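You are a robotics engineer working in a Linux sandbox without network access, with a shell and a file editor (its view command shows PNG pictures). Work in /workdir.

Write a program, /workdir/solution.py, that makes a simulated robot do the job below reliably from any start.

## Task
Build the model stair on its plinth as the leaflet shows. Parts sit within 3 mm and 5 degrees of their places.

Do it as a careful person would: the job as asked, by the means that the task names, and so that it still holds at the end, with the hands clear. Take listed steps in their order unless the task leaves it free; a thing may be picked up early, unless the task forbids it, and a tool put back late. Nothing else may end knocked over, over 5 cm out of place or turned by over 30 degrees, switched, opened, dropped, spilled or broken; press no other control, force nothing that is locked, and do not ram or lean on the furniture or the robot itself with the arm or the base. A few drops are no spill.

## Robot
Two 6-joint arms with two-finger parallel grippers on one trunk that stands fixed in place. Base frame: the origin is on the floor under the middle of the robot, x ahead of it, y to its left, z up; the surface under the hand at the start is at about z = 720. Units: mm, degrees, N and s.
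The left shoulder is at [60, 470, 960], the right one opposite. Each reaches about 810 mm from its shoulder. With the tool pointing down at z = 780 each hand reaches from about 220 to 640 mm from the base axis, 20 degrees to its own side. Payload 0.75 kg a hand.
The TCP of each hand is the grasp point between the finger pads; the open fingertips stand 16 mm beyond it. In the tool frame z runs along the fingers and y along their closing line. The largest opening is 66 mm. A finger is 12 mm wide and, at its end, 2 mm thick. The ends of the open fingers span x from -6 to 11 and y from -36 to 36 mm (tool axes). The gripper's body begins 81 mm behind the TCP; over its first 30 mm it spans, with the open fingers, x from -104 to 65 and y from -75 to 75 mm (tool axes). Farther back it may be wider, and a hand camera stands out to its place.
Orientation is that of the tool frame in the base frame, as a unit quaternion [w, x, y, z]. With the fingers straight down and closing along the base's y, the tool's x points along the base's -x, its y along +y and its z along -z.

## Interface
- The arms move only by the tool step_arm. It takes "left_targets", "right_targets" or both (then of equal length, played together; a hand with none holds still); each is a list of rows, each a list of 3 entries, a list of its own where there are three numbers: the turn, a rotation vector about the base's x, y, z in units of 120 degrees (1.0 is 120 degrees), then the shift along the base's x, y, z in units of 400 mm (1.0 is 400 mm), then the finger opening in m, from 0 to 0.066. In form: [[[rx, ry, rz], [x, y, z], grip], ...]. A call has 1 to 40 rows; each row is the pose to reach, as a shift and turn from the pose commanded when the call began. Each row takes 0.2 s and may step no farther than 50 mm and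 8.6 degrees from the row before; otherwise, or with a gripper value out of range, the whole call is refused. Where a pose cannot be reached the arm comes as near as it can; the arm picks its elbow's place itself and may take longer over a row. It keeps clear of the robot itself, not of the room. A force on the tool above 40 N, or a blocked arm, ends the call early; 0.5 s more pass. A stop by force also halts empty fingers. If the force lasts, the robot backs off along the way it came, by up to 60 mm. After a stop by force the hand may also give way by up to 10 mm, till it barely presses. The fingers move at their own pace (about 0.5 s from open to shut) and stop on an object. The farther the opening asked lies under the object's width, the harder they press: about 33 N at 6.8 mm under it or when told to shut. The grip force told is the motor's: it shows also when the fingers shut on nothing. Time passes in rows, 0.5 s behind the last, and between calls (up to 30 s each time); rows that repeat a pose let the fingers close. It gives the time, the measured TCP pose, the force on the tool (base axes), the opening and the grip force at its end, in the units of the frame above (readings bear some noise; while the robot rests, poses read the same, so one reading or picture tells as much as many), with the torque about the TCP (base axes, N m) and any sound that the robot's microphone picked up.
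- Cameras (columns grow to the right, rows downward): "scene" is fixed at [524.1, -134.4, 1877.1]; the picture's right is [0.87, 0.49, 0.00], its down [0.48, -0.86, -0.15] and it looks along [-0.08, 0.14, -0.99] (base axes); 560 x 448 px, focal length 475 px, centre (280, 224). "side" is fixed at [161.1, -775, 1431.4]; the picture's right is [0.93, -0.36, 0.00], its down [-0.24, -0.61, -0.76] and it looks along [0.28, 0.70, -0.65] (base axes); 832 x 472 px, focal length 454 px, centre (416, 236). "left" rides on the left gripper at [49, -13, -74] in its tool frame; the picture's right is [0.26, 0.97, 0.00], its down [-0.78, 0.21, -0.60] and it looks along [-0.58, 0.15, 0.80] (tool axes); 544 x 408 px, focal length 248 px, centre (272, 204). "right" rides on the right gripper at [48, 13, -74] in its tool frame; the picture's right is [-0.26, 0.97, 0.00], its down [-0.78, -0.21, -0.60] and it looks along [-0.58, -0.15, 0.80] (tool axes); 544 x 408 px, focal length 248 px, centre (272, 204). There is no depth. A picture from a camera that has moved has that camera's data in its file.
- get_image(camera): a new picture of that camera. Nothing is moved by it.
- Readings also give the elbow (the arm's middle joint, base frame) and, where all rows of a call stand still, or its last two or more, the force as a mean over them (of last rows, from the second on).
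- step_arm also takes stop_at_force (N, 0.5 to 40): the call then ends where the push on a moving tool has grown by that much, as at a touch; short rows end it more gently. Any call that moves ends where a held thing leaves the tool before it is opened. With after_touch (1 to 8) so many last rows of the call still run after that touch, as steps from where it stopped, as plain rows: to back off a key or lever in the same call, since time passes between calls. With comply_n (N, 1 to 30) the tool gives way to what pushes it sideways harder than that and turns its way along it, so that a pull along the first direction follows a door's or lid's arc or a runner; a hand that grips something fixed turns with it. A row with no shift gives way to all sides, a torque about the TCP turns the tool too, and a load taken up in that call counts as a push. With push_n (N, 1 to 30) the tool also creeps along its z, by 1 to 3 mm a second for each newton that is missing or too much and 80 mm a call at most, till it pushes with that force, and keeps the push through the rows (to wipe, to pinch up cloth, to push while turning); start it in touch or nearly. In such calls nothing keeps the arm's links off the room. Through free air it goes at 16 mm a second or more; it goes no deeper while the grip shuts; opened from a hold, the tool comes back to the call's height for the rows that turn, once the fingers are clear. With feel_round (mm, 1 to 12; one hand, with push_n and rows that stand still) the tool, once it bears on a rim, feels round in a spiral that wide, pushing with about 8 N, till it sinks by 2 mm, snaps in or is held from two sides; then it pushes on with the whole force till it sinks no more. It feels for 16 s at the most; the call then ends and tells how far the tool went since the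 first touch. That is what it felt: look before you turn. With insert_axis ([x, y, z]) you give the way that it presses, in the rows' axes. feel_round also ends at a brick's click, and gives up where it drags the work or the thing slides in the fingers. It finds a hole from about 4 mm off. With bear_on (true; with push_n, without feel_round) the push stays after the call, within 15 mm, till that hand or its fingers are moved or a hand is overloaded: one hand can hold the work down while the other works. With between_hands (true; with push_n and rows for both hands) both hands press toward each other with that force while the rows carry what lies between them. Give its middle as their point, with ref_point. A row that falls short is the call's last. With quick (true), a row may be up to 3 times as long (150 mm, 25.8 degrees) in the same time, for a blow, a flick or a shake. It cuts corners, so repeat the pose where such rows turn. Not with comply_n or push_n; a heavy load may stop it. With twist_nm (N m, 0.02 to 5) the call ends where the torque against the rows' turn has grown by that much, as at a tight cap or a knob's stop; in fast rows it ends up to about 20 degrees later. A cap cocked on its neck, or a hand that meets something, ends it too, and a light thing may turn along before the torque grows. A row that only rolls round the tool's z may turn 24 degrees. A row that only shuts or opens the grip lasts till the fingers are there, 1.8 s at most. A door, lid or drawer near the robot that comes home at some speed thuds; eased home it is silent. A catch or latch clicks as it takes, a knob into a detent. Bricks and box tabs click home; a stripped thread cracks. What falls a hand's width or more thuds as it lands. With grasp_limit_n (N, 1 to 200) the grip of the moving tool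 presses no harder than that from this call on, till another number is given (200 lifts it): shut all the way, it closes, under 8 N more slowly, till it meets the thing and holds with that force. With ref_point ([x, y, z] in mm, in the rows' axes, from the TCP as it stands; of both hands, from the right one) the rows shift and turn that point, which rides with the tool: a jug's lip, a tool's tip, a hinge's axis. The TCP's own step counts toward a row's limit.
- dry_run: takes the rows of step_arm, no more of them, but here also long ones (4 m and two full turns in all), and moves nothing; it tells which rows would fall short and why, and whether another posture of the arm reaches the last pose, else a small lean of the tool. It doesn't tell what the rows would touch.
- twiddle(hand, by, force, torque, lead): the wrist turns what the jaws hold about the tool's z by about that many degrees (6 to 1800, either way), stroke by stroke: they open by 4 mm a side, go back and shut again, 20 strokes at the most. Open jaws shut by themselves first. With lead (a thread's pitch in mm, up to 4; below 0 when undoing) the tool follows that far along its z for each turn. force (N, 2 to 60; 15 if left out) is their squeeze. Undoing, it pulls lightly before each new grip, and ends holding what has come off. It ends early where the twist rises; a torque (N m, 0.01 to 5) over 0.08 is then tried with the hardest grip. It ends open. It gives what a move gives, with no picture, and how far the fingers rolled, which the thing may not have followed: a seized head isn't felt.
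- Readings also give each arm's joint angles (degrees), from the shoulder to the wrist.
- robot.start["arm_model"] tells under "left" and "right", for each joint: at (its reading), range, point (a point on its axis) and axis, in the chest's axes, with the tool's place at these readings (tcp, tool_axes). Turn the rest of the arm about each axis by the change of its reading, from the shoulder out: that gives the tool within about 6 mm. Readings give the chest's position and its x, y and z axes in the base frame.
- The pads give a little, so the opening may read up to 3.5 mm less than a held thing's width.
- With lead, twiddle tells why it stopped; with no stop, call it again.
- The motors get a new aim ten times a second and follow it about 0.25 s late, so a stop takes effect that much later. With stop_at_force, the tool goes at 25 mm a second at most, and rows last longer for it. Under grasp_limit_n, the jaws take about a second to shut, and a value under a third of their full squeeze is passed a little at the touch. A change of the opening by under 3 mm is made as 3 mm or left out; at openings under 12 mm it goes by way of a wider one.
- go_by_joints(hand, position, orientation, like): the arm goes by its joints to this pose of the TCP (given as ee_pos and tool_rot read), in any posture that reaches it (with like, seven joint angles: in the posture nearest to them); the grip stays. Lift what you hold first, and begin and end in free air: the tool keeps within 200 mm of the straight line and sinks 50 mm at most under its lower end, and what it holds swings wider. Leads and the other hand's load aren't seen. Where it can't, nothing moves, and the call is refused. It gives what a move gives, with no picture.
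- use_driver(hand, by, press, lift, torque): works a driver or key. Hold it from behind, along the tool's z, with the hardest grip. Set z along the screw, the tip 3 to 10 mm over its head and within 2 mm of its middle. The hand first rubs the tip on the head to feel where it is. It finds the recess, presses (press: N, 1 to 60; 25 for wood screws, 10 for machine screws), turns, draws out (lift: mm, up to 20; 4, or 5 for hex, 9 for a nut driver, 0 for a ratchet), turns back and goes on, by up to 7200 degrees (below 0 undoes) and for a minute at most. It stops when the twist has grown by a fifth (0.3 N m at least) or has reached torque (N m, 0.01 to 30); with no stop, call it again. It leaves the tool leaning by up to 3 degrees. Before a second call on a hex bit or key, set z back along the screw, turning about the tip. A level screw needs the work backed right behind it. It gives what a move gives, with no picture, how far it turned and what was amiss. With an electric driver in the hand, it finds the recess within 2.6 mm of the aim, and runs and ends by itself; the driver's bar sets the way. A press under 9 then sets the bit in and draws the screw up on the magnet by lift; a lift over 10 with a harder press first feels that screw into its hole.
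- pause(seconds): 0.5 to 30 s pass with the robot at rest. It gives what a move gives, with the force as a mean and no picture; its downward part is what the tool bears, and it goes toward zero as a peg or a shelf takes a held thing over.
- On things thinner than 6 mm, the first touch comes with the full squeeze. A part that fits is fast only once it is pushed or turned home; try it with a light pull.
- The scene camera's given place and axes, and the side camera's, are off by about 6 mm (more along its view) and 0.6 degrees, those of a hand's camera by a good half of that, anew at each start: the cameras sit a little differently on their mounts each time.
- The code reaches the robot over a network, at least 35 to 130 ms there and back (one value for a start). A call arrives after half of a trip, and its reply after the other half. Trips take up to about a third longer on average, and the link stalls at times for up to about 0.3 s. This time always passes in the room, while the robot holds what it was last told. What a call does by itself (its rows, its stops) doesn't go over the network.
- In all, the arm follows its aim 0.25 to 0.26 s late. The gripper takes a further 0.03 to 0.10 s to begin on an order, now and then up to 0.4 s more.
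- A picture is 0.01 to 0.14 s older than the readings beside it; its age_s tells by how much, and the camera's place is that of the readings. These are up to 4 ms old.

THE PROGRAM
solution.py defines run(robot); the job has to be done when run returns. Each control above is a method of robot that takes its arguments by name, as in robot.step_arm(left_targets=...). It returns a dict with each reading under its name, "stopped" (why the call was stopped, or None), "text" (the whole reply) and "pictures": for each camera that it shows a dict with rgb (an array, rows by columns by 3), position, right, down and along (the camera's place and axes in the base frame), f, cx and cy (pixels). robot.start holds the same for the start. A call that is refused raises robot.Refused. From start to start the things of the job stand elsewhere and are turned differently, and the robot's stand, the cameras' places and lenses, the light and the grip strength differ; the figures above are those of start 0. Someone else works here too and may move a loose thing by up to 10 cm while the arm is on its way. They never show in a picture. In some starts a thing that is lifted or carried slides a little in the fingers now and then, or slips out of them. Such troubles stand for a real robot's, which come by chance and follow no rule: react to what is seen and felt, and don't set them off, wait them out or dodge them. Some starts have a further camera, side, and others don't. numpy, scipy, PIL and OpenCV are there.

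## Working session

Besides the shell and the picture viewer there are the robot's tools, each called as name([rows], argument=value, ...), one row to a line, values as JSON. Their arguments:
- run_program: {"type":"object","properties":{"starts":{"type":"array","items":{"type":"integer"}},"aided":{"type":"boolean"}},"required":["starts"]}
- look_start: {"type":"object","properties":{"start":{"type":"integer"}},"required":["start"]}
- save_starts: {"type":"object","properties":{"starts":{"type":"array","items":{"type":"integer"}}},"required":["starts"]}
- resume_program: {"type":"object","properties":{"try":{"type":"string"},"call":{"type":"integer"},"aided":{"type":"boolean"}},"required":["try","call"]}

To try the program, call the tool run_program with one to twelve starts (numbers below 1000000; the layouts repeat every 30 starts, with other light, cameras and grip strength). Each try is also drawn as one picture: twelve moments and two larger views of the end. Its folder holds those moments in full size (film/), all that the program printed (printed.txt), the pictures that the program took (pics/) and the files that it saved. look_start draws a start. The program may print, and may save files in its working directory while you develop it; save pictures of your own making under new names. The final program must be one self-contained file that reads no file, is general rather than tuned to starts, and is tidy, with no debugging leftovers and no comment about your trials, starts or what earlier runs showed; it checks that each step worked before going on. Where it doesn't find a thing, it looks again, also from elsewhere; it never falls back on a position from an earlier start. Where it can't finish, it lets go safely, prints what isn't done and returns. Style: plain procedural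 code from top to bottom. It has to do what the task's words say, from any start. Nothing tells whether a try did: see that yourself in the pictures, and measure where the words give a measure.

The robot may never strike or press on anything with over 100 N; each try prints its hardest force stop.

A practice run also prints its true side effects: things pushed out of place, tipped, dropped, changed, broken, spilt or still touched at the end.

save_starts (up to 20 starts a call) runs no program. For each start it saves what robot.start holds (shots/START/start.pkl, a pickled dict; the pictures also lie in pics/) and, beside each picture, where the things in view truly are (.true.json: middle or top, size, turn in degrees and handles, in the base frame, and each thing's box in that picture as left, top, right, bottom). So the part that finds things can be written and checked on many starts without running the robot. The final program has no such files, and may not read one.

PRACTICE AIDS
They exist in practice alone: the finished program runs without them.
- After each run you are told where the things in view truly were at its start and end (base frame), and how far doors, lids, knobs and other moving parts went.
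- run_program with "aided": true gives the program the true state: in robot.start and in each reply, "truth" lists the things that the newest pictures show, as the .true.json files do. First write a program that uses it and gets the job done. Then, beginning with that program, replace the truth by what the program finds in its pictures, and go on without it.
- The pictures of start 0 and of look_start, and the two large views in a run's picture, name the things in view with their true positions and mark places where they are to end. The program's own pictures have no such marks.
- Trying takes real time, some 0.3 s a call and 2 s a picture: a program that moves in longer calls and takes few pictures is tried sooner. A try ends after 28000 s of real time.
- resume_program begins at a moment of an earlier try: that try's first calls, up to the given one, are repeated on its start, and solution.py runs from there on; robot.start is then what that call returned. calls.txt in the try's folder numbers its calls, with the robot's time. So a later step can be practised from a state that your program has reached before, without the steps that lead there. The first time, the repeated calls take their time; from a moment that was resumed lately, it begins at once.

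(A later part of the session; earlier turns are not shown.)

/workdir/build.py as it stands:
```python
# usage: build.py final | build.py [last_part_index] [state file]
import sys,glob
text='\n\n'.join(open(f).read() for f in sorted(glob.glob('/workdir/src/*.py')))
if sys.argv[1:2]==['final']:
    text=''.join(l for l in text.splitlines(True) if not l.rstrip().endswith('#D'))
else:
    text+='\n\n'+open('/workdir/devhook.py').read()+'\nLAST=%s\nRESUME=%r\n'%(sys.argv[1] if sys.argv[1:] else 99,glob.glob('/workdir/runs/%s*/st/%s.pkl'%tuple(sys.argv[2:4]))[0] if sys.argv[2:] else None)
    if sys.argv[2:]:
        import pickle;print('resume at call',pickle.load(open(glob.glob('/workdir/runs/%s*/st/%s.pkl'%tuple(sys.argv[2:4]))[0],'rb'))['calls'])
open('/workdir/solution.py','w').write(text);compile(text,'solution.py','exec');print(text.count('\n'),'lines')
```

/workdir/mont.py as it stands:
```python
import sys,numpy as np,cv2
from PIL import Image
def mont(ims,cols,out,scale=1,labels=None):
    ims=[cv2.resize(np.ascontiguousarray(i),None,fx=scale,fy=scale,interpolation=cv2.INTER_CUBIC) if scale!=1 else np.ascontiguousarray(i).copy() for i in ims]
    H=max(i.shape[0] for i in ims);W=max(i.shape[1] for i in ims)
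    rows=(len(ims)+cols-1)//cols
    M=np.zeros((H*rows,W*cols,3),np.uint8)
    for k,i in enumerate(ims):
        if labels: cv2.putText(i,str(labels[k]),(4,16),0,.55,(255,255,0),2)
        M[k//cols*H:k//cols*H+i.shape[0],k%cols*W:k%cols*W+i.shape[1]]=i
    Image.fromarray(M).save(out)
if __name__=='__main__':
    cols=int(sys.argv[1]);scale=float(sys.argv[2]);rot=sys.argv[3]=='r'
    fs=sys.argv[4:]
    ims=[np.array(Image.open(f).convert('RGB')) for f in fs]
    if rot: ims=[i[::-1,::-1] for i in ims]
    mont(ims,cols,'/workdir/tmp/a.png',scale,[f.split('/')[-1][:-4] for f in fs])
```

```bash
cd /workdir; ls; wc -l src/*.py devhook.py build.py dev.py; ls tries 2>/dev/null | tail
```

```text
__pycache__
ba.py
build.py
dev.py
devhook.py
geo.py
lg.sh
mont.py
old
olddev.py
pics
plot.py
runs
sh.py
shots
shw.py
solution.py
src
start0
tmp
x.txt
xlib.py
  218 src/a_geom.py
  215 src/b_arm.py
  168 src/c_kit.py
  200 src/d_see.py
  283 src/e_plan.py
  271 src/f_look.py
  356 src/g_job.py
   71 devhook.py
   10 build.py
   25 dev.py
 1817 total
```

```bash
cd /workdir; cat src/a_geom.py src/b_arm.py
```

```text
"""Builds the model stair with two arms, guided by the hand cameras. Lengths are in mm, angles in degrees."""
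import os; os.environ["OMP_NUM_THREADS"] = os.environ["OPENBLAS_NUM_THREADS"] = "1"  #D
import cv2
import numpy as np
from scipy.linalg import block_diag
from scipy.sparse.csgraph import dijkstra
from scipy.spatial import ConvexHull
from scipy.spatial.distance import cdist
from scipy.spatial.transform import Rotation

# ---------------------------------------------------------------- rigid frames

EX, EY, EZ = np.eye(3)
CHANCE = np.random.default_rng(0)
CROSS = np.cross(np.eye(3), np.eye(3)[:, None]).reshape(3, 9)


def turn(vector):
    K = (np.radians(vector) @ CROSS).reshape(np.shape(vector) + (3,))
    angle = np.radians(size(vector))[..., None, None] + 1e-12
    return np.eye(3) + np.sin(angle) / angle * K + 2 * (np.sin(angle / 2) / angle) ** 2 * (K @ K)


def turn_of(R):
    R = R[..., :3, :3]
    return np.degrees(Rotation.from_matrix(R.reshape(-1, 3, 3)).as_rotvec()).reshape(R.shape[:-1])


def frame(p=(0, 0, 0), R=np.eye(3)):
    p = np.asarray(p, float)
    T = np.zeros(np.broadcast_shapes(p.shape[:-1], R.shape[:-2]) + (4, 4))
    T[..., :3, :3], T[..., :3, 3], T[..., 3, 3] = R, p, 1
    return T


def spin(axis, angle):
    return frame(R=turn(np.multiply.outer(angle, axis)))


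def inverse(T):
    R = np.swapaxes(T[..., :3, :3], -1, -2)
    return frame(-(R @ T[..., :3, 3:])[..., 0], R)


def carry(T, points):
    points = np.asarray(points, float)
    if points.ndim == 1:
        return T[..., :3, :3] @ points + T[..., :3, 3]
    return points @ np.swapaxes(T[..., :3, :3], -1, -2) + T[..., None, :3, 3]


def motion(x, pivot=np.zeros(3)):
    """The rigid motion that turns by x[3:] about pivot and shifts by x[:3]."""
    R = turn(x[..., 3:])
    return frame(pivot + x[..., :3] - R @ pivot, R)


def gap(A, B, pivot=None):
    """The shift and turn, about pivot (B's origin if left out), that take frame B to frame A."""
    pivot = B[:3, 3] if pivot is None else pivot
    M = A @ inverse(B)
    return np.concatenate([carry(M, pivot) - pivot, turn_of(M)], -1)


def unit(v):
    return v / (np.linalg.norm(v, axis=-1, keepdims=True) + 1e-12)


def size(v):
    return np.linalg.norm(v, axis=-1)


def variances(*deviations):
    return np.diag(np.square(np.array(deviations, float)))


# ---------------------------------------------------------------- solid shapes and their edges

BENCH, WHITE, OAK, WALNUT, BOARD, HOLE, BLACK, PAPER = range(8)


def hull(corners, stuff):
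    """A convex piece from its corners: its bounding planes and its edges."""
    corners = np.array(corners, float)
    planes = ConvexHull(corners).equations
    planes = planes[np.unique(np.round(planes, 4) + 0.0, axis=0, return_index=True)[1]]
    on = np.abs(corners @ planes[:, :3].T + planes[:, 3]) < 0.02
    edges = [(corners[i], corners[j]) for i in range(len(corners)) for j in range(i) if (on[i] & on[j]).sum() > 1]
    return dict(planes=planes, edges=edges, stuff=stuff, corners=corners)


def corners_of(x0, x1, y0, y1, z0, z1):
    return [(x, y, z) for x in (x0, x1) for y in (y0, y1) for z in {z0, z1}]


def blocks(boxes, stuff, cuts=()):
    """Convex pieces that fill boxes (x0, x1, y0, y1, z0, z1) less the boxes in cuts."""
    boxes = [np.reshape(b, (3, 2)).astype(float) for b in boxes]
    for cut in cuts:
        cut, kept = np.reshape(cut, (3, 2)), []
        for b in boxes:
            if (np.minimum(b[:, 1], cut[:, 1]) - np.maximum(b[:, 0], cut[:, 0]) < 1e-6).any():
                kept.append(b)
                continue
            for axis in (2, 1, 0):
                for side, sign in ((0, 1), (1, -1)):
                    if sign * (cut[axis, side] - b[axis, side]) > 1e-6:
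                        kept.append(b.copy())
                        kept[-1][axis, 1 - side] = b[axis, side] = cut[axis, side]
        boxes = kept
    return [hull(corners_of(*b.ravel()), stuff) for b in boxes]


def thinned(points, spacing):
    """The indices of one point from each occupied cell of a grid."""
    return np.sort(np.unique(np.round(points / spacing + 0.13), axis=0, return_index=True)[1])


def shape(pieces, lathes=(), holes=(), step=2.5):
    """A thing's shape. Lathes are (x, y, [(z, radius), ...], stuff), holes (x, y, z, radius), both upright."""
    edges = [edge for piece in pieces for edge in piece['edges']]
    pieces, rounds = list(pieces), []
    ring = [(np.cos(a), np.sin(a)) for a in np.arange(8) * np.pi / 4]
    for x, y, profile, stuff in lathes:
        for (z0, r0), (z1, r1) in zip(profile, profile[1:]):
            if z1 > z0:
                pieces.append(hull([(x + 0.96 * r * c, y + 0.96 * r * s, z) for z, r in ((z0, r0), (z1, r1))
                                    for c, s in ring], stuff))
                n = max(1, round(np.hypot(z1 - z0, r1 - r0) / step))
                rounds += [(x, y, z0 + (z1 - z0) * t, r0 + (r1 - r0) * t, (r1 - r0) / (z1 - z0), stuff)
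                           for t in (np.arange(n) + 0.5) / n]
    count = max(len(p['planes']) for p in pieces)
    planes = np.array([np.vstack([p['planes']] + [p['planes'][:1]] * (count - len(p['planes']))) for p in pieces])
    lows, highs = (np.array([end(p['corners'], 0) for p in pieces]) for end in (np.min, np.max))
    form = dict(planes=planes, stuff=np.array([p['stuff'] for p in pieces]), lows=lows, highs=highs, low=lows.min(0),
                high=highs.max(0), rounds=np.reshape(rounds, (-1, 6)), corners=np.vstack([p['corners'] for p in pieces]),
                step=step)
    points, tangents = [np.zeros((0, 3))], [np.zeros((0, 3))]
    for a, b in edges:
        n = max(1, round(size(b - a) / step))
        points.append(a + np.outer((np.arange(n) + 0.5) / n, b - a))
        tangents.append(np.tile(unit(b - a), (n, 1)))
    points, tangents = np.vstack(points), np.vstack(tangents)
    u = unit(np.cross(tangents, [0.31, 0.57, 0.76]))
    v = np.cross(tangents, u)
    filled = sum((depth_in(form, points + 0.1 * (u * np.cos(a) + v * np.sin(a))) > 0).astype(int)
                 for a in np.arange(16) * np.pi / 8 + 0.1)
    keep = np.flatnonzero((filled > 0) & (filled < 16) & (filled != 8))
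    keep = keep[thinned(points[keep], step / 2)]
    rims = np.reshape([(x + r * np.cos(a), y + r * np.sin(a), z, -np.sin(a), np.cos(a), 0)
                       for x, y, z, r in holes for a in np.arange(12) * np.pi / 6], (-1, 6))
    form.update(points=np.vstack([points[keep], rims[:, :3]]), tangents=np.vstack([tangents[keep], rims[:, 3:]]),
                rim=np.arange(len(keep) + len(rims)) >= len(keep))
    return form


def heights_over(form, points):
    """How far each point (in the shape's frame) lies outside the farthest plane of each piece."""
    planes = form['planes']
    return ((points @ planes[..., :3].reshape(-1, 3).T).reshape(len(points), *planes.shape[:2]) + planes[..., 3]).max(2)


def depth_in(form, points):
    return -heights_over(form, points).min(1)


def skin_of(form, spacing):
    """Points that stand for a shape when it is moved among others."""
    axes = [np.linspace(a, b, int((b - a) / (2 * spacing)) + 2) for a, b in zip(form['low'], form['high'])]
    inner = np.stack(np.meshgrid(*axes), -1).reshape(-1, 3)
    points = np.vstack([form['corners'], form['points'], form['rounds'][:, :3], inner[depth_in(form, inner) > -0.1]])
    return points[thinned(points, spacing)]


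def room(balls, radii, bodies, enough=30.0):
    """For each set of balls (set by ball by 3) its least distance from the bodies, up to enough."""
    points, radii = balls.reshape(-1, 3), np.broadcast_to(radii, balls.shape[:-1]).ravel()
    least, near_each = np.full(len(points), float(enough)), radii + enough
    low, high = (points - near_each[:, None]).min(0), (points + near_each[:, None]).max(0)
    for form, T in bodies:
        middle, half = carry(T, (form['low'] + form['high']) / 2), np.abs(T[:3, :3]) @ (form['high'] - form['low']) / 2
        if (middle - half > high).any() or (middle + half < low).any():
            continue
        near = np.flatnonzero(np.abs(points[:, 1] - middle[1]) < half[1] + near_each)
        for axis in (0, 2):
            near = near[np.abs(points[near, axis] - middle[axis]) < half[axis] + near_each[near]]
        local = (points[near] - T[:3, 3]) @ T[:3, :3]
        rough = size(np.maximum(np.maximum(form['low'] - local, local - form['high']), 0)) - radii[near]
        keep = rough < np.maximum(least.reshape(len(balls), -1).min(1)[near // balls.shape[1]], 0)
        near, local = near[keep], local[keep]
        if len(near):
            boxed = size(np.maximum(np.maximum(form['lows'] - local[:, None], local[:, None] - form['highs']), 0))
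            apart = np.maximum(heights_over(form, local), np.where(boxed > 0, boxed, -99)).min(1)
            least[near] = np.minimum(least[near], apart - radii[near])
    return least.reshape(len(balls), -1).min(1)


def cast(bodies, origin, rays):
    """Where rays from origin first meet a body: the multiple of each ray, the stuff and the face's normal."""
    reach, stuff, normal = np.full(len(rays), 1e6), np.full(len(rays), BENCH), np.tile(EZ, (len(rays), 1))
    for form, T in bodies:
        o, d = (origin - T[:3, 3]) @ T[:3, :3], rays @ T[:3, :3] + 1e-9
        a, b = (form['low'] - o) / d, (form['high'] - o) / d
        near = np.flatnonzero(np.maximum(np.minimum(a, b).max(1), 0) < np.minimum(np.maximum(a, b).min(1), reach))
        if not len(near):
            continue
        planes = form['planes']
        slope = (d[near] @ planes[..., :3].reshape(-1, 3).T).reshape(len(near), *planes.shape[:2])
        t = -(planes[..., :3] @ o + planes[..., 3]) / slope
        entries = np.where(slope < 0, t, -1e9)
        enter = entries.max(2)
        enter[(enter > np.where(slope > 0, t, 1e9).min(2)) | (enter < 0)] = 1e7
        piece, rows = enter.argmin(1), np.arange(len(near))
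        first = enter[rows, piece] < reach[near]
        rows, piece, near = rows[first], piece[first], near[first]
        reach[near], stuff[near] = enter[rows, piece], form['stuff'][piece]
        normal[near] = planes[piece, entries[rows, piece].argmax(1), :3] @ T[:3, :3].T
    return reach, stuff, normal
# ---------------------------------------------------------------- the arms
# Joint angles are waist, shoulder, elbow and three of the wrist, each counted about +z or +y of its link.

SHOULDERS = dict(left=(60, 470, 960), right=(60, -470, 960))
LOWEST, HIGHEST = np.array([-150, -70, 24, -166, 10, -166]), np.array([150, 66, 170, 166, 112, 166])
PLAY, SOFTNESS = np.array([0.12, 0.2, 0.14, 0.09, 0.11, 0.08]), np.array([0, 1, 0.8, 4.4, 1.7, 0])
LEVERS = np.array([11, 11, 9, 3.5, 4.5, 2.5])
ARM_DOUBT = variances(1.2, 1, 1, 3, 3, 3, 14, 14, 10, 0.5, 0.5, 0.7, 1, 1, 1, 0.4, 0.4, 0.4, 0.5, 0.5, 0.5, 0.12, 0.12, 0.12)
WIDEST = 66


def links_of(q):
    """The frames of upper arm, forearm and tool, seen from the shoulder."""
    waist, shoulder, elbow, roll, pitch, twist = np.moveaxis(q, -1, 0)
    upper = spin(EZ, waist) @ spin(EY, shoulder)
    fore = upper @ frame((60, 0, 300)) @ spin(EY, elbow)
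    return upper, fore, fore @ frame(300 * EZ) @ spin(EZ, roll) @ spin(EY, pitch) @ spin(EZ, twist) @ frame(199.7 * EZ)


def joints_of(T):
    """The joint angles for tool frames seen from the shoulder; what is out of reach gives a straight elbow."""
    x, y, z = np.moveaxis(carry(T, -199.7 * EZ), -1, 0)
    upper, crook = np.hypot(60, 300), np.arctan2(60, 300)
    bend = np.arccos(np.clip((x * x + y * y + z * z - upper ** 2 - 300 ** 2) / (600 * upper), -1, 1))
    lean = np.arctan2(np.hypot(x, y), z) - np.arctan2(300 * np.sin(bend), upper + 300 * np.cos(bend))
    waist = np.arctan2(y, x)
    R = (spin(EY, -np.degrees(lean + bend)) @ spin(EZ, -np.degrees(waist)) @ T)[..., :3, :3]
    return np.degrees(np.stack([waist, lean - crook, bend + crook, np.arctan2(R[..., 1, 2], R[..., 0, 2]),
                                np.arccos(np.clip(R[..., 2, 2], -1, 1)), np.arctan2(R[..., 2, 1], -R[..., 2, 0])], -1))


def leeway(q):
    return np.minimum(q - LOWEST, HIGHEST - q).min(-1)


def tool_at(arm, q, errors=None):
    """Where the tool truly is at joint readings q.

    The errors are six joint offsets and the shifts and turns of the shoulder, of the tool, and of the tool just here."""
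    e = arm['errors'] if errors is None else errors
    return arm['base'] @ motion(e[..., 6:12]) @ links_of(q + e[..., :6])[2] @ motion(e[..., 12:18] + e[..., 18:])


def joints_for(arm, T):
    e = arm['errors']
    return joints_of(inverse(arm['base'] @ motion(e[6:12])) @ T @ inverse(motion(e[12:18] + e[18:]))) - e[:6]


def tool(arm):
    return tool_at(arm, arm['q'])


def finger_shape(side, whole):
    tip, heel = corners_of(-1.6, 8.5, 0, 1.9, 16, 16), corners_of(-19.5, 18.1, 5.1, 24.1, -33.3, -33.3)
    knuckle = corners_of(-26, 30.5, 6, 27, -52, -42) + corners_of(-21, 22, 8.5, 28, -57, -57)
    pieces = [tip + heel, heel + knuckle, corners_of(-20.6, 20.3, 8.5, 27.5, -81, -57)]
    return shape([hull(np.multiply(p, (1, side, 1)), BLACK) for p in pieces[:3 if whole else 1]], step=3 if whole else 1.5)


def palm_shape(side):
    return shape(blocks([(-23, 26, -75, 75, -112, -81), (-36, 36, -60, 60, -114, -107), (-40, 25, -28, 28, -215, -112),
                         (45, 66, 13 * side - 12, 13 * side + 12, -92, -70), (-112, -62, -23, 23, -137, -93),
                         (-70, -36, -15, 15, -150, -115)], BLACK), step=8)


FINGERS = {side: finger_shape(side, True) for side in (1, -1)}
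BLADES = {side: finger_shape(side, False) for side in (1, -1)}
PALMS = dict(left=palm_shape(-1), right=palm_shape(1))
UPPER_ARM = shape(blocks([(-30, 30, -36, 36, -30, 330), (30, 90, -36, 36, 265, 335)], BLACK), step=20)
FOREARM = shape(blocks([(-32, 32, -36, 36, -30, 325)], BLACK), step=20)
FINGER_SKIN = skin_of(FINGERS[1], 6)
PALM_SKINS = {name: skin_of(form, 14) for name, form in PALMS.items()}
UPPER_SKIN, FORE_SKIN = skin_of(UPPER_ARM, 35), skin_of(FOREARM, 30)


def finger_points(opening):
    """Points on both fingers in the tool frame, for one opening or for each of several."""
    one = FINGER_SKIN + np.multiply.outer(opening, EY / 2)[..., None, :]
    return np.concatenate([one, one * (1, -1, 1)], -2)


def hand_bodies(name, T, opening):
    return [(FINGERS[side], T @ frame(side * opening / 2 * EY)) for side in (1, -1)] + [(PALMS[name], T)]


def limbs_at(arm, q):
    upper, fore, _ = links_of(q + arm['errors'][:6])
    base = arm['base'] @ motion(arm['errors'][6:12])
    return base @ upper, base @ fore


def arm_bodies(arm):
    upper, fore = limbs_at(arm, arm['q'])
    return hand_bodies(arm['name'], tool(arm), arm['width']) + [(UPPER_ARM, upper), (FOREARM, fore)]


def read_tool(reading, name):
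    w, x, y, z = reading[name + '_tool_rot']
    return frame(np.subtract(reading[name + '_ee_pos'], SHOULDERS[name]), Rotation.from_quat([x, y, z, w]).as_matrix())


def camera_of(picture):
    axes = np.array([picture['right'], picture['down'], picture['along']]).T
    return frame(picture['position'], Rotation.from_matrix(axes).as_matrix())


def new_arm(start, name, errors, span):
    """All that is known of an arm; its errors are that span of the world's."""
    T = read_tool(start, name)
    mount = inverse(frame(SHOULDERS[name]) @ T) @ camera_of(start['pictures'][name])
    q = joints_of(T)
    return dict(name=name, base=frame(SHOULDERS[name]), q=q, aim=q, width=start[name + '_width'], opening=WIDEST,
                held=None, read_mount=mount, mount=mount, errors=errors[span], span=span,
                sag=np.zeros(6), play=np.zeros(6), heading=np.zeros(6))


def take_readings(world, reply):
    """Notes where the arms are and what they have lost; the error that a tool has just where it stands fades as it moves on."""
    for name, arm in world['arms'].items():
        q, local = joints_of(read_tool(reply, name)), slice(arm['span'].stop - 6, arm['span'].stop)
        kept = np.exp(-size((q - arm['q']) * LEVERS) / 150)
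        world['errors'][local] *= kept
        world['doubt'][local] *= kept
        world['doubt'][:, local] *= kept
        world['doubt'][local, local] += (1 - kept ** 2) * ARM_DOUBT[18:, 18:]
        arm.update(q=q, width=reply[name + '_width'])
        part = arm['held']
        if part and arm['opening'] == 0 and arm['width'] < 0.4 * part['width']:
            log('LOST', part['name'], arm['width'], (tool(arm) @ part['T'])[:3, 3])  #D
            part.update(T=None, last=(tool(arm) @ part['T'])[:3, 3], holder=None, rests=part['kind']['rests'])
            arm['held'] = None
    return reply


def set_aim(world, arm, reading):
    """Commands the pose at which the arm stands, so that its aim is known from here on."""
    name = arm['name']
    arm['aim'] = arm['q']
    take_readings(world, world['robot'].go_by_joints(hand=name, position=reading[name + '_ee_pos'],
                                                     orientation=reading[name + '_tool_rot'],
                                                     like=reading[name + '_joint angles']))
    log('aim set', name, arm['aim'], arm['q'] - arm['aim'])  #D


def aim_for(arm, q, heading):
    """The aim that brings the joints to rest at q: it leads each by its sag and, the way it heads, by its friction."""
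    upper, fore, T = links_of(q)
    elbow, wrist, hand = fore[:3, 3], carry(fore, 300 * EZ), carry(T, -100 * EZ)
    moments = [0 * EZ, 7 * elbow + 10 * wrist + 11 * hand, 10 * wrist + 11 * hand - 21 * elbow] + [11 * (hand - wrist)] * 3
    axes = [EZ, upper[:3, 1], fore[:3, 1], fore[:3, 2], (fore @ spin(EZ, q[3]))[:3, 1], T[:3, 2]]
    sag = SOFTNESS * (np.cross(moments, EZ) * axes).sum(1) / 1e4
    return q + sag + arm['sag'] + heading * (PLAY + 0.55 * np.abs(sag) + arm['play'])


def steps_between(a, b, pace):
    """Joint angles that lead from a to b in rows of a length that goes with pace."""
    way = links_of(np.linspace(a, b, 25))[2]
    shift, twist = size(np.diff(way[:, :3, 3], axis=0)), size(turn_of(way[1:] @ inverse(way[:-1])))
    count = int(24 * max(shift.max() / 46, twist.max() / 8, np.abs(b - a).max() / 24 / 12) / pace) + 1
    return list(np.linspace(a, b, count + 1)[1:])


def send(world, arm, aims):
    """Leads an arm's aim through joint angles; tells whether it got there with all that it held."""
    rows, held = [row for a, b in zip([arm['aim']] + aims, aims) for row in steps_between(a, b, 1)], arm['held']
    while rows:
        batch, rows = np.array(rows[:40]), rows[40:]
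        steps = gap(links_of(batch)[2], links_of(arm['aim'])[2])
        targets = [[list(step[3:] / 120), list(step[:3] / 400), arm['opening'] / 1000] for step in steps]
        reply = take_readings(world, world['robot'].step_arm(**{arm['name'] + '_targets': targets}))
        arm['aim'] = batch[-1]
        if reply['stopped']:
            log('STOPPED', arm['name'], reply['stopped'], reply[arm['name'] + '_ft_force'], arm['width'])  #D
            set_aim(world, arm, reply)
        if reply['stopped'] or arm['held'] is not held:
            return False
    return True


def drive(world, arm, path, pace):
    """Takes the joints through path, and at its end lets go of the lead that their friction needs."""
    aims, heading = [], np.zeros(6)
    for a, b in zip([arm['q']] + list(path), path):
        turned = np.where(np.abs(b - a) * LEVERS > 0.25, np.sign(b - a), heading)
        aims += [aim_for(arm, q, turned) for q in [a] * (turned != heading).any().item() + steps_between(a, b, pace)]
        heading = turned
    arm['heading'] = heading
    return send(world, arm, aims + [aims[-1]] * 2 + [aim_for(arm, path[-1], 0)])


def learn(arm, goal):
    """Corrects the arm's leads by how far its last move missed the joint angles goal."""
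    miss = np.clip(goal - arm['q'], -0.5, 0.5) * (0.6, 0.6, 0.45, 0.4, 0.4, 0.4) * np.abs(arm['heading'])
    arm['sag'] = 0.97 * arm['sag'] + 0.75 * miss
    arm['play'] = 0.97 * arm['play'] + 0.25 * miss * arm['heading']


def glide(world, arm, T, pace=0.3, bearing=False):
    """Moves the tool in a straight line to T; with bearing, something may hold it up short of that."""
    begin = tool(arm)
    step = gap(T, begin)
    count = int(max(size(step[:3]) / 20, size(step[3:]) / 4)) + 1
    path = joints_for(arm, motion(np.outer(np.arange(1, count + 1) / count, step), begin[:3, 3]) @ begin)
    if leeway(path).min() < -6 or np.abs(np.diff(np.vstack([arm['q'], path]), axis=0)).max() > 40:
        return False
    if not drive(world, arm, path, pace):
        return False
    learn(arm, joints_for(arm, frame(bearing * (tool(arm) - T)[2, 3] * EZ) @ T))
    return True


def set_fingers(world, arm, opening):
    if opening != arm['opening']:
        arm['opening'] = opening
        send(world, arm, [arm['aim']] * 3)
```

```bash
cd /workdir; cat src/c_kit.py src/d_see.py
```

```text
# ---------------------------------------------------------------- the kit
# The bench frame has its origin on the bench top under the middle of the flight; the stair rises toward -y.

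GOING, RISE = 44, 30
PITCH = np.degrees(np.arctan2(RISE, GOING))
STEPS = range(4)


def plinth_shape():
    grooves = [(x - 7.15, x + 7.15, -88.1, 88.3, 12, 99) for x in (-42, 42)] + [(-42, 42, 78.7, 85.3, 14, 99)]
    base = blocks([(-72, 72, -157, 138, 0, 21.8)], WALNUT, grooves + [(34.85, 49.15, 101.85, 116.15, 5, 99)])
    walls = blocks([(-49.3, 49.3, -144.2, -88.1, 21.8, 134.2)], WHITE, [(-34.6, 34.6, -91.1, 0, 0, 999)])
    top = blocks([(-57, 57, -148, -88.5, 134.2, 141.8)], OAK,
                 [(-35, 35, -91.1, 0, 0, 999), (34.85, 49.15, -112.15, -97.85, 0, 999)])
    return shape(base + walls + top)


def string_shape(side):
    fronts, tops = [88 - GOING * k for k in STEPS], [32 + RISE * k for k in STEPS]
    slot = (2.1, 9) if side < 0 else (-9, -2.1)
    board = blocks([(-7.1, 7.1, y - GOING, y, 0, z) for y, z in zip(fronts, tops)], WHITE,
                   [(*slot, y - 9.15, y - 3.05, z - RISE, 999) for y, z in zip(fronts, tops)])
    dowels = [(0, y - 33.2, [(z, 2.4), (z + 4.8, 2.4), (z + 7.2, 1.4)], OAK) for y, z in zip(fronts, tops)]
    return shape(board, dowels, [(0, y - 19.7, z, 3.1) for y, z in zip(fronts, tops) if side > 0])


def tread_shape():
    board = blocks([(-57, 57, -24, 26.1, -4, 4), (-34.3, 34.3, -26.5, -24, -4, 4)], OAK)
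    return shape(board, holes=[(x, y, z, r) for x, y, r in ((-42, -13.3, 2.7), (42, -13.3, 2.7), (42, 0.2, 3.9)) for z in (4, -4)])


def post_shape(height):
    return shape(blocks([(-9.9, 9.9, -9.9, 9.9, 0, height), (-6.9, 6.9, -6.9, 6.9, -16, 0)], OAK,
                        [(-4.4, 4.4, -20, 20, height - 33.5, 999)]))


def spindle_shape():
    profile = [(-20, 1.9), (-17, 2.9), (0, 2.9), (0, 5.9), (20.5, 5.9), (22, 5.3), (24.5, 5.7), (29.5, 4.8), (38, 6),
               (71, 4.2), (74.5, 5.4), (79, 4.5), (88, 4.3), (88, 3), (101, 3), (104, 1.8)]
    return shape([], [(0, 0, profile, WHITE)], step=2)


def rail_shape():
    """The handrail as it lies on the bench, its lower end toward +y."""
    level, slope = spin(EX, PITCH), np.tan(np.radians(PITCH))
    section = [(side * x, z) for side in (1, -1) for x, z in ((7.9, 0), (7.9, 12.5), (4, 17))]
    bar = hull([(x, end * 116.9 - z * slope, z) for x, z in section for end in (1, -1)], OAK)
    lower = hull(carry(frame((0, 116.9, 0)) @ level, corners_of(-4, 4, -1, 9, 1.7, 13.2)), OAK)
    upper = hull(carry(frame((0, -116.9, 0)) @ level, corners_of(-4, 4, -8.5, 1, 6.7, 19.3)), OAK)
    return shape([bar, lower, upper], step=2)


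def cap_shape():
    base = hull(corners_of(-14.4, 14.4, -14.4, 14.4, 0, 10.4) + corners_of(-10.5, 10.5, -10.5, 10.5, 14, 14), OAK)
    ball = [(24.1 + 9.5 * np.sin(a), 9.5 * np.cos(a)) for a in np.radians(np.linspace(-62, 85, 11))]
    return shape([base], [(0, 0, [(14, 4.5)] + ball, OAK)], step=1.5)


PLINTH = plinth_shape()
RACKS = [shape(blocks([box], BOARD)) for box in (
    (-18, 78, -413, -205, 0, 15.6), (-52, 52, 190, 342, 0, 11.8), (-197, -129, 95, 439, 0, 7.8),
    (-128, -92, -374, -214, 0, 23.7), (-183, -67, -451, -407, 0, 21.7))]
BENCH_TOP = shape(blocks([(-275, 410, -600, 600, -200, 0)], BENCH), step=200)
LEAFLET = shape([hull([(x, y, z) for y in (-210, 210) for x, z in ((0, 0), (150, 260), (200, 0))], PAPER)], step=8)
PAD = 3.4


def kind_of(form, stuff, pinches, turns, rests, ways, feet, step=10):
    """A kind of part with all the grasps on it.

    A pinch is (point, closing axis, width, how far the fingertips pass the point, cost); turns are those about z that
    leave the part the same, rests the turns in which it can lie. A way is (cost, poses) and leads into the part's place;
    its last but one pose is just short of touching. Feet are the points that have to meet the stair."""
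    grasps, facts, ring = [], [], spin(EY, np.arange(0, 360, step))[:, None] @ spin(EZ, np.array([0, 180]))
    throat = np.linspace((PAD, 0, -10), (PAD, 0, -80), 15)
    for point, closing, width, beyond, cost in pinches:
        across = frame(point, np.array([np.roll(closing, -1), closing, np.roll(closing, 1)]).T)
        T = across @ ring.reshape(-1, 4, 4) @ frame((-PAD, 0, beyond - 16))
        buried = (depth_in(form, carry(T, throat).reshape(-1, 3)) > 0).reshape(len(T), -1).sum(1)
        T, buried = T[buried < 8], buried[buried < 8]
        free = room(carry(T, np.vstack([finger_points(width + 4)] + list(PALM_SKINS.values()))), 0, [(form, np.eye(4))], 2)
        grasps += list(T[free > 0.5])
        facts += [(width, cost + 0.4 * count) for count in buried[free > 0.5]]
    turns, middle = spin(EZ, np.arange(turns) * 360 / turns), (form['low'] + form['high']) / 2
    rests = frame(R=turn(np.array(rests))) @ frame(-middle)
    rests = frame(np.outer(carry(rests, form['corners'])[..., 2].min(1), -EZ)) @ rests
    widths, costs = np.tile(np.transpose(facts), len(turns))
    return dict(form=form, stuff=stuff, skin=skin_of(form, 7), grasps=(turns[:, None] @ grasps).reshape(-1, 4, 4),
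                widths=widths, costs=costs, families=len(grasps), turns=turns, feet=np.array(feet, float),
                rests=rests, ways=ways, middle=middle)


def way_down(*offsets):
    """Poses at (y, z) from a part's place, and that place."""
    return [frame((0, y, z)) for y, z in offsets + ((0, 0),)]


def string_kind(side):
    spots = [(70, 20), (50, 20), (25, 50), (5, 50), (-15, 80), (-34, 80), (-56, 110), (-74, 110), (-20, 60), (-58, 90),
             (-74, 60), (-74, 14), (-25, 14), (25, 14)]
    pinches = [((0, y, z), EX, 14.2, 4, abs(y + 21) / 35) for y, z in spots] + [((0, -66, z), EY, 44, 3, 2) for z in (114, 117)]
    tipped = [frame((0, 88, 0)) @ pose @ spin(EX, -5.5) @ frame((0, -88, 0)) for pose in way_down((8, 40), (0, 14))]
    return kind_of(string_shape(side), WHITE, pinches, 1, [(0, 0, 0), (0, 90, 0), (0, -90, 0), (90, 0, 0)],
                   [(0, way_down((12, 40), (1, 14))), (4, tipped)], [(0, 88, 0), (0, -88, 0)])


def riser_kind():
    pinches = [((x, 0, z), EY, 5.6, 4, abs(x) / 30 + (z > 9) / 2) for x in (-28, -14, 0, 14, 28) for z in (8, 11, -8)]
    pinches += [((x, 0, 0), EZ, 30, 1.2, 1) for x in (-30, 0, 30)]
    return kind_of(shape(blocks([(-39.5, 39.5, -2.8, 2.8, -15, 15)], WHITE), step=2), WHITE, pinches, 2,
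                   [(0, 0, 0), (90, 0, 0)], [(0, way_down((4, 50), (0, 33)))], [(-39.5, 0, -15), (39.5, 0, -15)])


def tread_kind():
    pinches = [((side * x, 1, z), EY, 50.1, 3.5, 1 + z / 2) for x, z in ((55, 0), (56.2, 0), (57.4, 0), (55.5, 2), (57, 2))
               for side in (1, -1)]
    pinches += [((x, -0.2, 0), EY, 52.6, beyond, (beyond < 4) / 2) for x in (-22, 0, 22) for beyond in (2.5, 6)]
    pinches += [((x, y, 0), EZ, 8, 4, 1.5) for x, y in ((-48, 8), (48, 8), (0, 18), (0, -18))]
    straight = way_down((12, 36), (4, 14), (0, 10))
    ways = [(0, straight)] + [(drop / 2, straight[:-1] + [frame(drop * EZ)]) for drop in (4.6, 6)]
    return kind_of(tread_shape(), OAK, pinches, 1, [(0, 0, 0), (0, 180, 0)], ways,
                   [(-42, -13.3, -4), (42, -13.3, -4)])


def post_kind(height):
    pinches = [((0, 0, z), axis, 19.8, 5, abs(z - 60) / 60) for z in (14, 40, 65, height - 46) for axis in (EX, EY)]
    pinches += [((0, 0, height - 16), EX, 19.8, 5, 1)]
    return kind_of(post_shape(height), OAK, pinches, 2, [(0, 0, 0), (90, 0, 0), (0, 90, 0)],
                   [(0, way_down((0, 42), (0, 19)))], [(0, 0, -16), (0, 0, 0)])


def spindle_kind():
    pinches = [((0, 0, z), EY, width, 4, abs(z - 35) / 80) for z, width in ((9, 12), (36, 12), (58, 10), (78, 9.5))]
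    return kind_of(spindle_shape(), WHITE, pinches, 18, [(90, 0, 0)], [(0, way_down((0, 45), (0, 23)))],
                   [(0, 0, -20), (0, 0, 0)], 15)


def rail_kind():
    pinches = [((0, y, z), axis, width, 4, abs(y) / 50) for y in np.arange(-8, 9) * 13.4 - 2
               for z, axis, width in ((7, EX, 15.8), (8.5, EZ, 17))]
    ways = [(0, [spin(EX, PITCH) @ pose @ spin(EX, -PITCH) for pose in way_down((0, 70), (0, 46))])]
    return kind_of(rail_shape(), OAK, pinches, 1, [(0, 0, 0), (0, 90, 0), (0, -90, 0), (0, 180, 0)], ways,
                   [(0, 120, 0), (0, -120, 0)])


def cap_kind():
    pinches = [((x, 0, 5.2), EY, 28.8, 3, abs(x) / 20) for x in (-8, 0, 8)]
    pinches += [((0, 0, 24.1), EY, 19, 4, 2)]
    return kind_of(cap_shape(), OAK, pinches, 4, [(0, 0, 0), (105, 0, 0)], [(0, way_down((0, 34), (0, 10)))],
                   [(10, 10, 0), (-10, -10, 0)])


def parts_list():
    """The parts in the leaflet's order: each with its place, and with its place in a rack unless it lies loose."""
    riser, tread, spindle, cap = riser_kind(), tread_kind(), spindle_kind(), cap_kind()
    rows = [('plain string', string_kind(-1), (-42, 0, 12), (0, -309, 6)),
            ('bored string', string_kind(1), (42, 0, 12), (60, -309, 6))]
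    rows += [(f'riser {k + 1}', riser, (0, 81.9 - GOING * k, 29 + RISE * k), (0, 209 + 38 * k, 19)) for k in STEPS]
    rows += [(f'tread {k + 1}', tread, (0, 68.1 - GOING * k, 48 + RISE * k), None) for k in STEPS]
    rows += [('short post', post_kind(139.5), (42, 109, 22), (-158, -429, 22)),
             ('tall post', post_kind(157), (42, -105, 142), (-92, -429, 22))]
    rows += [(f'spindle {k + 1}', spindle, (42, 68.3 - GOING * k, 52 + RISE * k), (-110, -234 - 40 * k, 24)) for k in STEPS]
    rows += [('handrail', rail_kind(), (42, 2, 193.2), None), ('lower cap', cap, (42, 109, 155), None),
             ('upper cap', cap, (42, -105, 292.5), None)]
    return [dict(name=name, kind=kind, place=frame(place) @ spin(EX, -PITCH * (name == 'handrail')), holder=None,
                 T=None if rack is None else frame(rack), racked=rack is not None, done=False, rests=kind['rests'][:1],
                 last=np.array(rack or (-160, 0, 0)))
            for name, kind, place, rack in rows]
# ---------------------------------------------------------------- matching shapes to pictures

# Brightness and redness (red less blue) of each stuff's upturned face.
TONES = np.array([(125, 3), (215, 0), (125, 90), (72, 42), (130, 50), (35, 12), (35, 0), (200, 0)], float)
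REDNESS_WEIGHT = 1.3


def view_of(picture, camera):
    """A picture made ready for matching; camera is its believed frame."""
    rgb = picture['rgb'].astype(np.float32)
    tones = np.dstack([rgb.mean(2), REDNESS_WEIGHT * (rgb[..., 0] - rgb[..., 2])])
    return dict(rgb=picture['rgb'], tones=cv2.GaussianBlur(tones, (0, 0), 0.6), T=camera, f=picture['f'],
                centre=np.array([picture['cx'], picture['cy']]) - 0.5, extent=np.array(rgb.shape[1::-1]))


def project(view, points):
    q = (points - view['T'][:3, 3]) @ view['T'][:3, :3]
    depth = np.maximum(q[..., 2], 1e-3)
    return q[..., :2] / depth[..., None] * view['f'] + view['centre'], depth


def rays_of(view, pixels):
    flat = (np.asarray(pixels, float) - view['centre']) / view['f']
    return np.concatenate([flat, np.ones(flat.shape[:-1] + (1,))], -1) @ view['T'][:3, :3].T


def outline(form, T, eye):
    """Points and tangents on a body's edges and, as seen from eye, on the outlines of its round pieces."""
    x, y, z, r, slope, stuff = form['rounds'].T
    o = carry(inverse(T), eye)
    cosine = (r + slope * (o[2] - z)) / (np.hypot(o[0] - x, o[1] - y) + 1e-9)
    points, tangents = [form['points']], [form['tangents']]
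    inner, side = [np.where(form['rim'], HOLE, -1)], [np.cross(EZ, form['tangents'])]
    for sign in (1, -1):
        angle = np.arctan2(o[1] - y, o[0] - x) + sign * np.arccos(np.clip(cosine, -1, 1))
        c, s, seen = np.cos(angle), np.sin(angle), np.abs(cosine) < 0.97
        points.append(np.c_[x + r * c, y + r * s, z][seen])
        tangents.append(unit(np.c_[slope * c, slope * s, np.ones(len(c))])[seen])
        inner.append(stuff[seen].astype(int))
        side.append(unit(np.c_[-c, -s, slope])[seen])
    R = T[:3, :3].T
    return carry(T, np.vstack(points)), np.vstack(tangents) @ R, np.concatenate(inner), np.vstack(side) @ R


def sight(view, wanted, others, screens=(), spacing=4.0, limit=1000):
    """The edges of the wanted bodies that the view should show, each with the change of tone expected across it.

    Others may hide them; screens are bodies known only roughly, near which nothing is taken."""
    eye, bodies = view['T'][:3, 3], list(wanted) + list(others)
    points, tangents, inner, side = map(np.concatenate, zip(*(outline(form, T, eye) for form, T in wanted)))
    pixels, depth = project(view, points)
    along = project(view, points + 0.5 * tangents)[0] - pixels
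    inside = (pixels > 5).all(1) & (pixels < view['extent'] - 6).all(1)
    keep = np.flatnonzero((depth > 25) & inside & (size(along) * depth > 0.125 * view['f']))
    keep = keep[thinned(np.c_[pixels[keep], spacing * np.abs(unit(along[keep])), depth[keep]], spacing)]
    keep = keep[cast(bodies, eye, points[keep] - eye)[0] > 1 - 0.35 / depth[keep]]
    keep = keep[np.linspace(0, len(keep) - 1, min(len(keep), 2 * limit)).astype(int)]
    for offset in ((0, 0), (5, 0), (-5, 0), (0, 5), (0, -5)) if screens else ():
        keep = keep[cast(screens, eye, rays_of(view, pixels[keep] + offset))[0] > depth[keep] + 12]
    points, tangents, inner, side, pixels, depth = (a[keep] for a in (points, tangents, inner, side, pixels, depth))
    across = unit(along[keep])[:, ::-1] * [-1, 1]
    inward = np.sign(((project(view, points + 0.3 * side)[0] - pixels) * across).sum(1))
    sides = []
    for sign in (-1, 1):
        reach, stuff, normal = cast(bodies + list(screens), eye, rays_of(view, pixels + sign * 0.7 * across))
        own = (inner >= 0) & (inward == sign)
        stuff[own], normal[own], reach[own] = inner[own], EX, depth[own]
        sides.append((stuff, normal, TONES[stuff] * (0.68 + 0.32 * np.maximum(normal[:, 2:], -0.5)), reach))
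    (stuff_a, normal_a, tone_a, reach_a), (stuff_b, normal_b, tone_b, reach_b) = sides
    change = (tone_b - tone_a) * [1, REDNESS_WEIGHT]
    sure = (stuff_a != stuff_b) & (size(change) > 0.15 * (tone_a[:, 0] + tone_b[:, 0]))
    change = np.where(sure[:, None], change, (tone_a + tone_b) * [1, REDNESS_WEIGHT])
    keep = (stuff_a != stuff_b) | ((normal_a * normal_b).sum(1) < 0.9) | (np.abs(reach_b - reach_a) > 0.03 * depth)
    keep = np.flatnonzero(keep)
    keep = keep[thinned(np.c_[pixels[keep], spacing * np.abs(across[keep]), spacing * sure[keep]], spacing)]
    keep = keep[np.linspace(0, len(keep) - 1, min(len(keep), limit)).astype(int)]
    return dict(view=view, points=points[keep], tangents=tangents[keep], across=across[keep], sure=sure[keep],
                change=unit(change[keep]), weight=np.where(sure[keep], 1, 0.25), rim=inner[keep] == HOLE)


def some(edges, keep):
    return {key: value if key == 'view' else value[keep] for key, value in edges.items()}


def strength_of(edges, steps):
    """How well changes of tone (edge by place by tone) agree with those expected: 0 to 1, and the contrast.

    Where both sides are of one stuff, only the brightness may change, either way."""
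    bright, red = edges['change'].T[..., None]
    along, astray = steps[..., 0] * bright + steps[..., 1] * red, np.abs(steps[..., 1] * bright - steps[..., 0] * red)
    agree = np.maximum(np.where(edges['sure'][:, None], along, np.abs(along) - 1.5 * astray), 0)
    return agree ** 2 / (agree ** 2 + 0.12 ** 2), agree


def cross_sections(edges, M, reach):
    """The picture sampled across each edge once moved by M: pixels, directions, offsets, match and contrast."""
    view, points = edges['view'], carry(M, edges['points'])
    pixels = project(view, points)[0]
    along = unit(project(view, points + 0.5 * edges['tangents'] @ M[:3, :3].T)[0] - pixels)
    across = along[:, ::-1] * [-1, 1]
    offsets = np.arange(-reach - 1, reach + 1.01, 0.5)
    tones = 0
    for slide in (-1.3, 0, 1.3):
        at = (pixels[:, None] + offsets[:, None] * across[:, None] + slide * along[:, None]).astype(np.float32)
        tones = tones + cv2.remap(view['tones'], at, None, cv2.INTER_LINEAR, borderMode=cv2.BORDER_REPLICATE) / 3
    level = cv2.blur(tones[..., 0], (13, 1), borderType=cv2.BORDER_REPLICATE)[:, 2:-2, None]
    return (pixels, across, offsets[2:-2], *strength_of(edges, (tones[:, 4:] - tones[:, :-4]) / (level + 25)))


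def peaks_of(offsets, match, contrast):
    """The local maxima of each cross-section: their exact offsets and their match (0 elsewhere)."""
    before, here, after = contrast[:, :-2], contrast[:, 1:-1], contrast[:, 2:]
    peak = (here > before) & (here >= after)
    shift = np.where(peak, 0.25 * (before - after) / np.minimum(before - 2 * here + after, -1e-9), 0)
    return offsets[1:-1] + shift, np.where(peak, match[:, 1:-1], 0)


def slopes_of(view, points, across, pivot):
    """How far points move along across (pixels) for each mm of shift and each degree of turn about pivot."""
    R = view['T'][:3, :3]
    q = (points - view['T'][:3, 3]) @ R
    q[:, 2] = np.maximum(q[:, 2], 5)
    pull = np.c_[across, -(across * q[:, :2]).sum(1) / q[:, 2]] * (view['f'] / q[:, 2:]) @ R.T
    return np.c_[pull, np.radians(np.cross(points - pivot, pull))]


def settle(sets, pivot, spread, start=np.zeros(6), widths=(2.0, 1.3, 0.8), mean=np.zeros(6)):
    """The rigid motion of the edges in sets that fits their pictures best.

    spread is the covariance of that motion's shift and turn about pivot, beforehand, about mean.
    Gives the shift and turn, their covariance, and how well the edges match: 0 to 1."""
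    x, belief, trust = start, np.linalg.inv(spread), np.concatenate([edges['weight'] for edges in sets])
    for width in widths:
        M, lines = motion(x, pivot), []
        for edges in sets:
            _, across, offsets, match, contrast = cross_sections(edges, M, np.ceil(2.5 * width + 1))
            slopes = slopes_of(edges['view'], carry(M, edges['points']), across, pivot + x[:3])
            lines.append((slopes, *peaks_of(offsets, match, contrast)))
        slopes, places, match = map(np.concatenate, zip(*lines))
        step = np.zeros(6)
        for _ in range(4):
            near = match * np.exp(-0.5 * ((places - (slopes @ step)[:, None]) / width) ** 2)
            weight = near.sum(1)
            aim = (near * places).sum(1) / (weight + 1e-9)
            weight = weight / (weight + 0.3) * trust ** min(0.7 * width, 2) / (2 * width) ** 2
            total = belief + slopes.T @ (slopes * weight[:, None])
            step = np.linalg.solve(total, slopes.T @ (weight * aim) - belief @ (x - mean))
        x = np.r_[x[:3] + step[:3], turn_of(turn(step[3:]) @ turn(x[3:]))]
    return x, np.linalg.inv(total), near.max(1) @ trust / np.where(trust < 1, trust / 2, trust).sum()


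def scan(edges, pivot, trials, blur):
    """A rough match, summed over the edges, for each of their trial shifts and turns."""
    view, total, scores = edges['view'], edges['weight'].sum(), []
    edges = some(edges, np.sort(np.argsort(np.arange(len(edges['weight'])) * 0.618 % 1 / edges['weight'])[:250]))
    soft = cv2.GaussianBlur(view['tones'], (0, 0), blur)
    field = np.dstack([cv2.Sobel(soft, -1, 1, 0), cv2.Sobel(soft, -1, 0, 1)]) * (0.2 * blur) / (soft[..., :1] + 25)
    for chunk in np.array_split(trials, len(trials) // 400 + 1):
        M = motion(chunk, pivot)
        pixels = project(view, carry(M, edges['points']))[0]
        along = unit(project(view, carry(M, edges['points'] + 0.5 * edges['tangents']))[0] - pixels)
        at = sampled(field, pixels)
        steps = at[..., 2:] * along[..., :1] - at[..., :2] * along[..., 1:]
        scores.append(np.average(strength_of(edges, steps.transpose(1, 0, 2))[0], 0, edges['weight']))
    return total * np.concatenate(scores)


def seek(sets, pivot, spread, trials=None):
    """settle, where the edges may lie too far from their places for that alone: from the best of many trial motions."""
    root = np.linalg.cholesky(spread).T
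    few = [(edges['view'], edges['points'][::len(edges['points']) // 12 + 1]) for edges in sets]
    span = np.sqrt(((spots_of(few, pivot, 0.1 * root) - spots_of(few, pivot, np.zeros(6))) ** 2).sum((0, 2)).mean()) * 10
    if span < 1.5:
        return settle(sets, pivot, spread)
    if trials is None:
        trials = CHANCE.normal(size=(int(min(3000, 30 * span ** 2)), 6)) @ root * 1.25
    for blur, count, width in ((min(5, 1 + span / 5), 24, 0.3), (min(3, 1 + span / 10), 10, 0.12), (1.5, 4, 0)):
        scores, places, best = sum(scan(edges, pivot, trials, blur) for edges in sets), spots_of(few, pivot, trials), []
        for _ in range(count):
            best.append(scores.argmax())
            scores[size(places - places[best[-1]]).mean(1) < 1.5 * blur] -= 1e4
        near = CHANCE.normal(size=(int(np.clip(5 * span, 12, 70)), 1, 6)) @ root * width * min(1, 25 / span)
        starts, trials = trials[best], np.vstack([trials[best], (trials[best] + near).reshape(-1, 6)])
    results = [settle(sets, pivot, spread, start, (4.0, 3.0, 2.0, 1.3, 0.8)) for start in [np.zeros(6), *starts]]
    total = sum(edges['weight'].sum() for edges in sets)
    return max(results + [settle(sets, pivot, spread)], key=lambda r: total * r[2] - r[0] @ np.linalg.solve(spread, r[0]))


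def spots_of(few, pivot, x):
    return np.concatenate([project(view, carry(motion(x, pivot), points))[0] for view, points in few], -2)


def sampled(field, pixels):
    return cv2.remap(field, np.clip(pixels, -9, 9999).astype(np.float32), None, cv2.INTER_LINEAR)


def grid(*spans):
    """Trial motions: every combination of six (half range, step) spans; 0 for one that stays fixed."""
    axes = [np.arange(-(s[0] // s[1]), s[0] // s[1] + 1) * s[1] if s else [0.0] for s in spans]
    return np.stack(np.meshgrid(*axes, indexing='ij'), -1).reshape(-1, 6)
```

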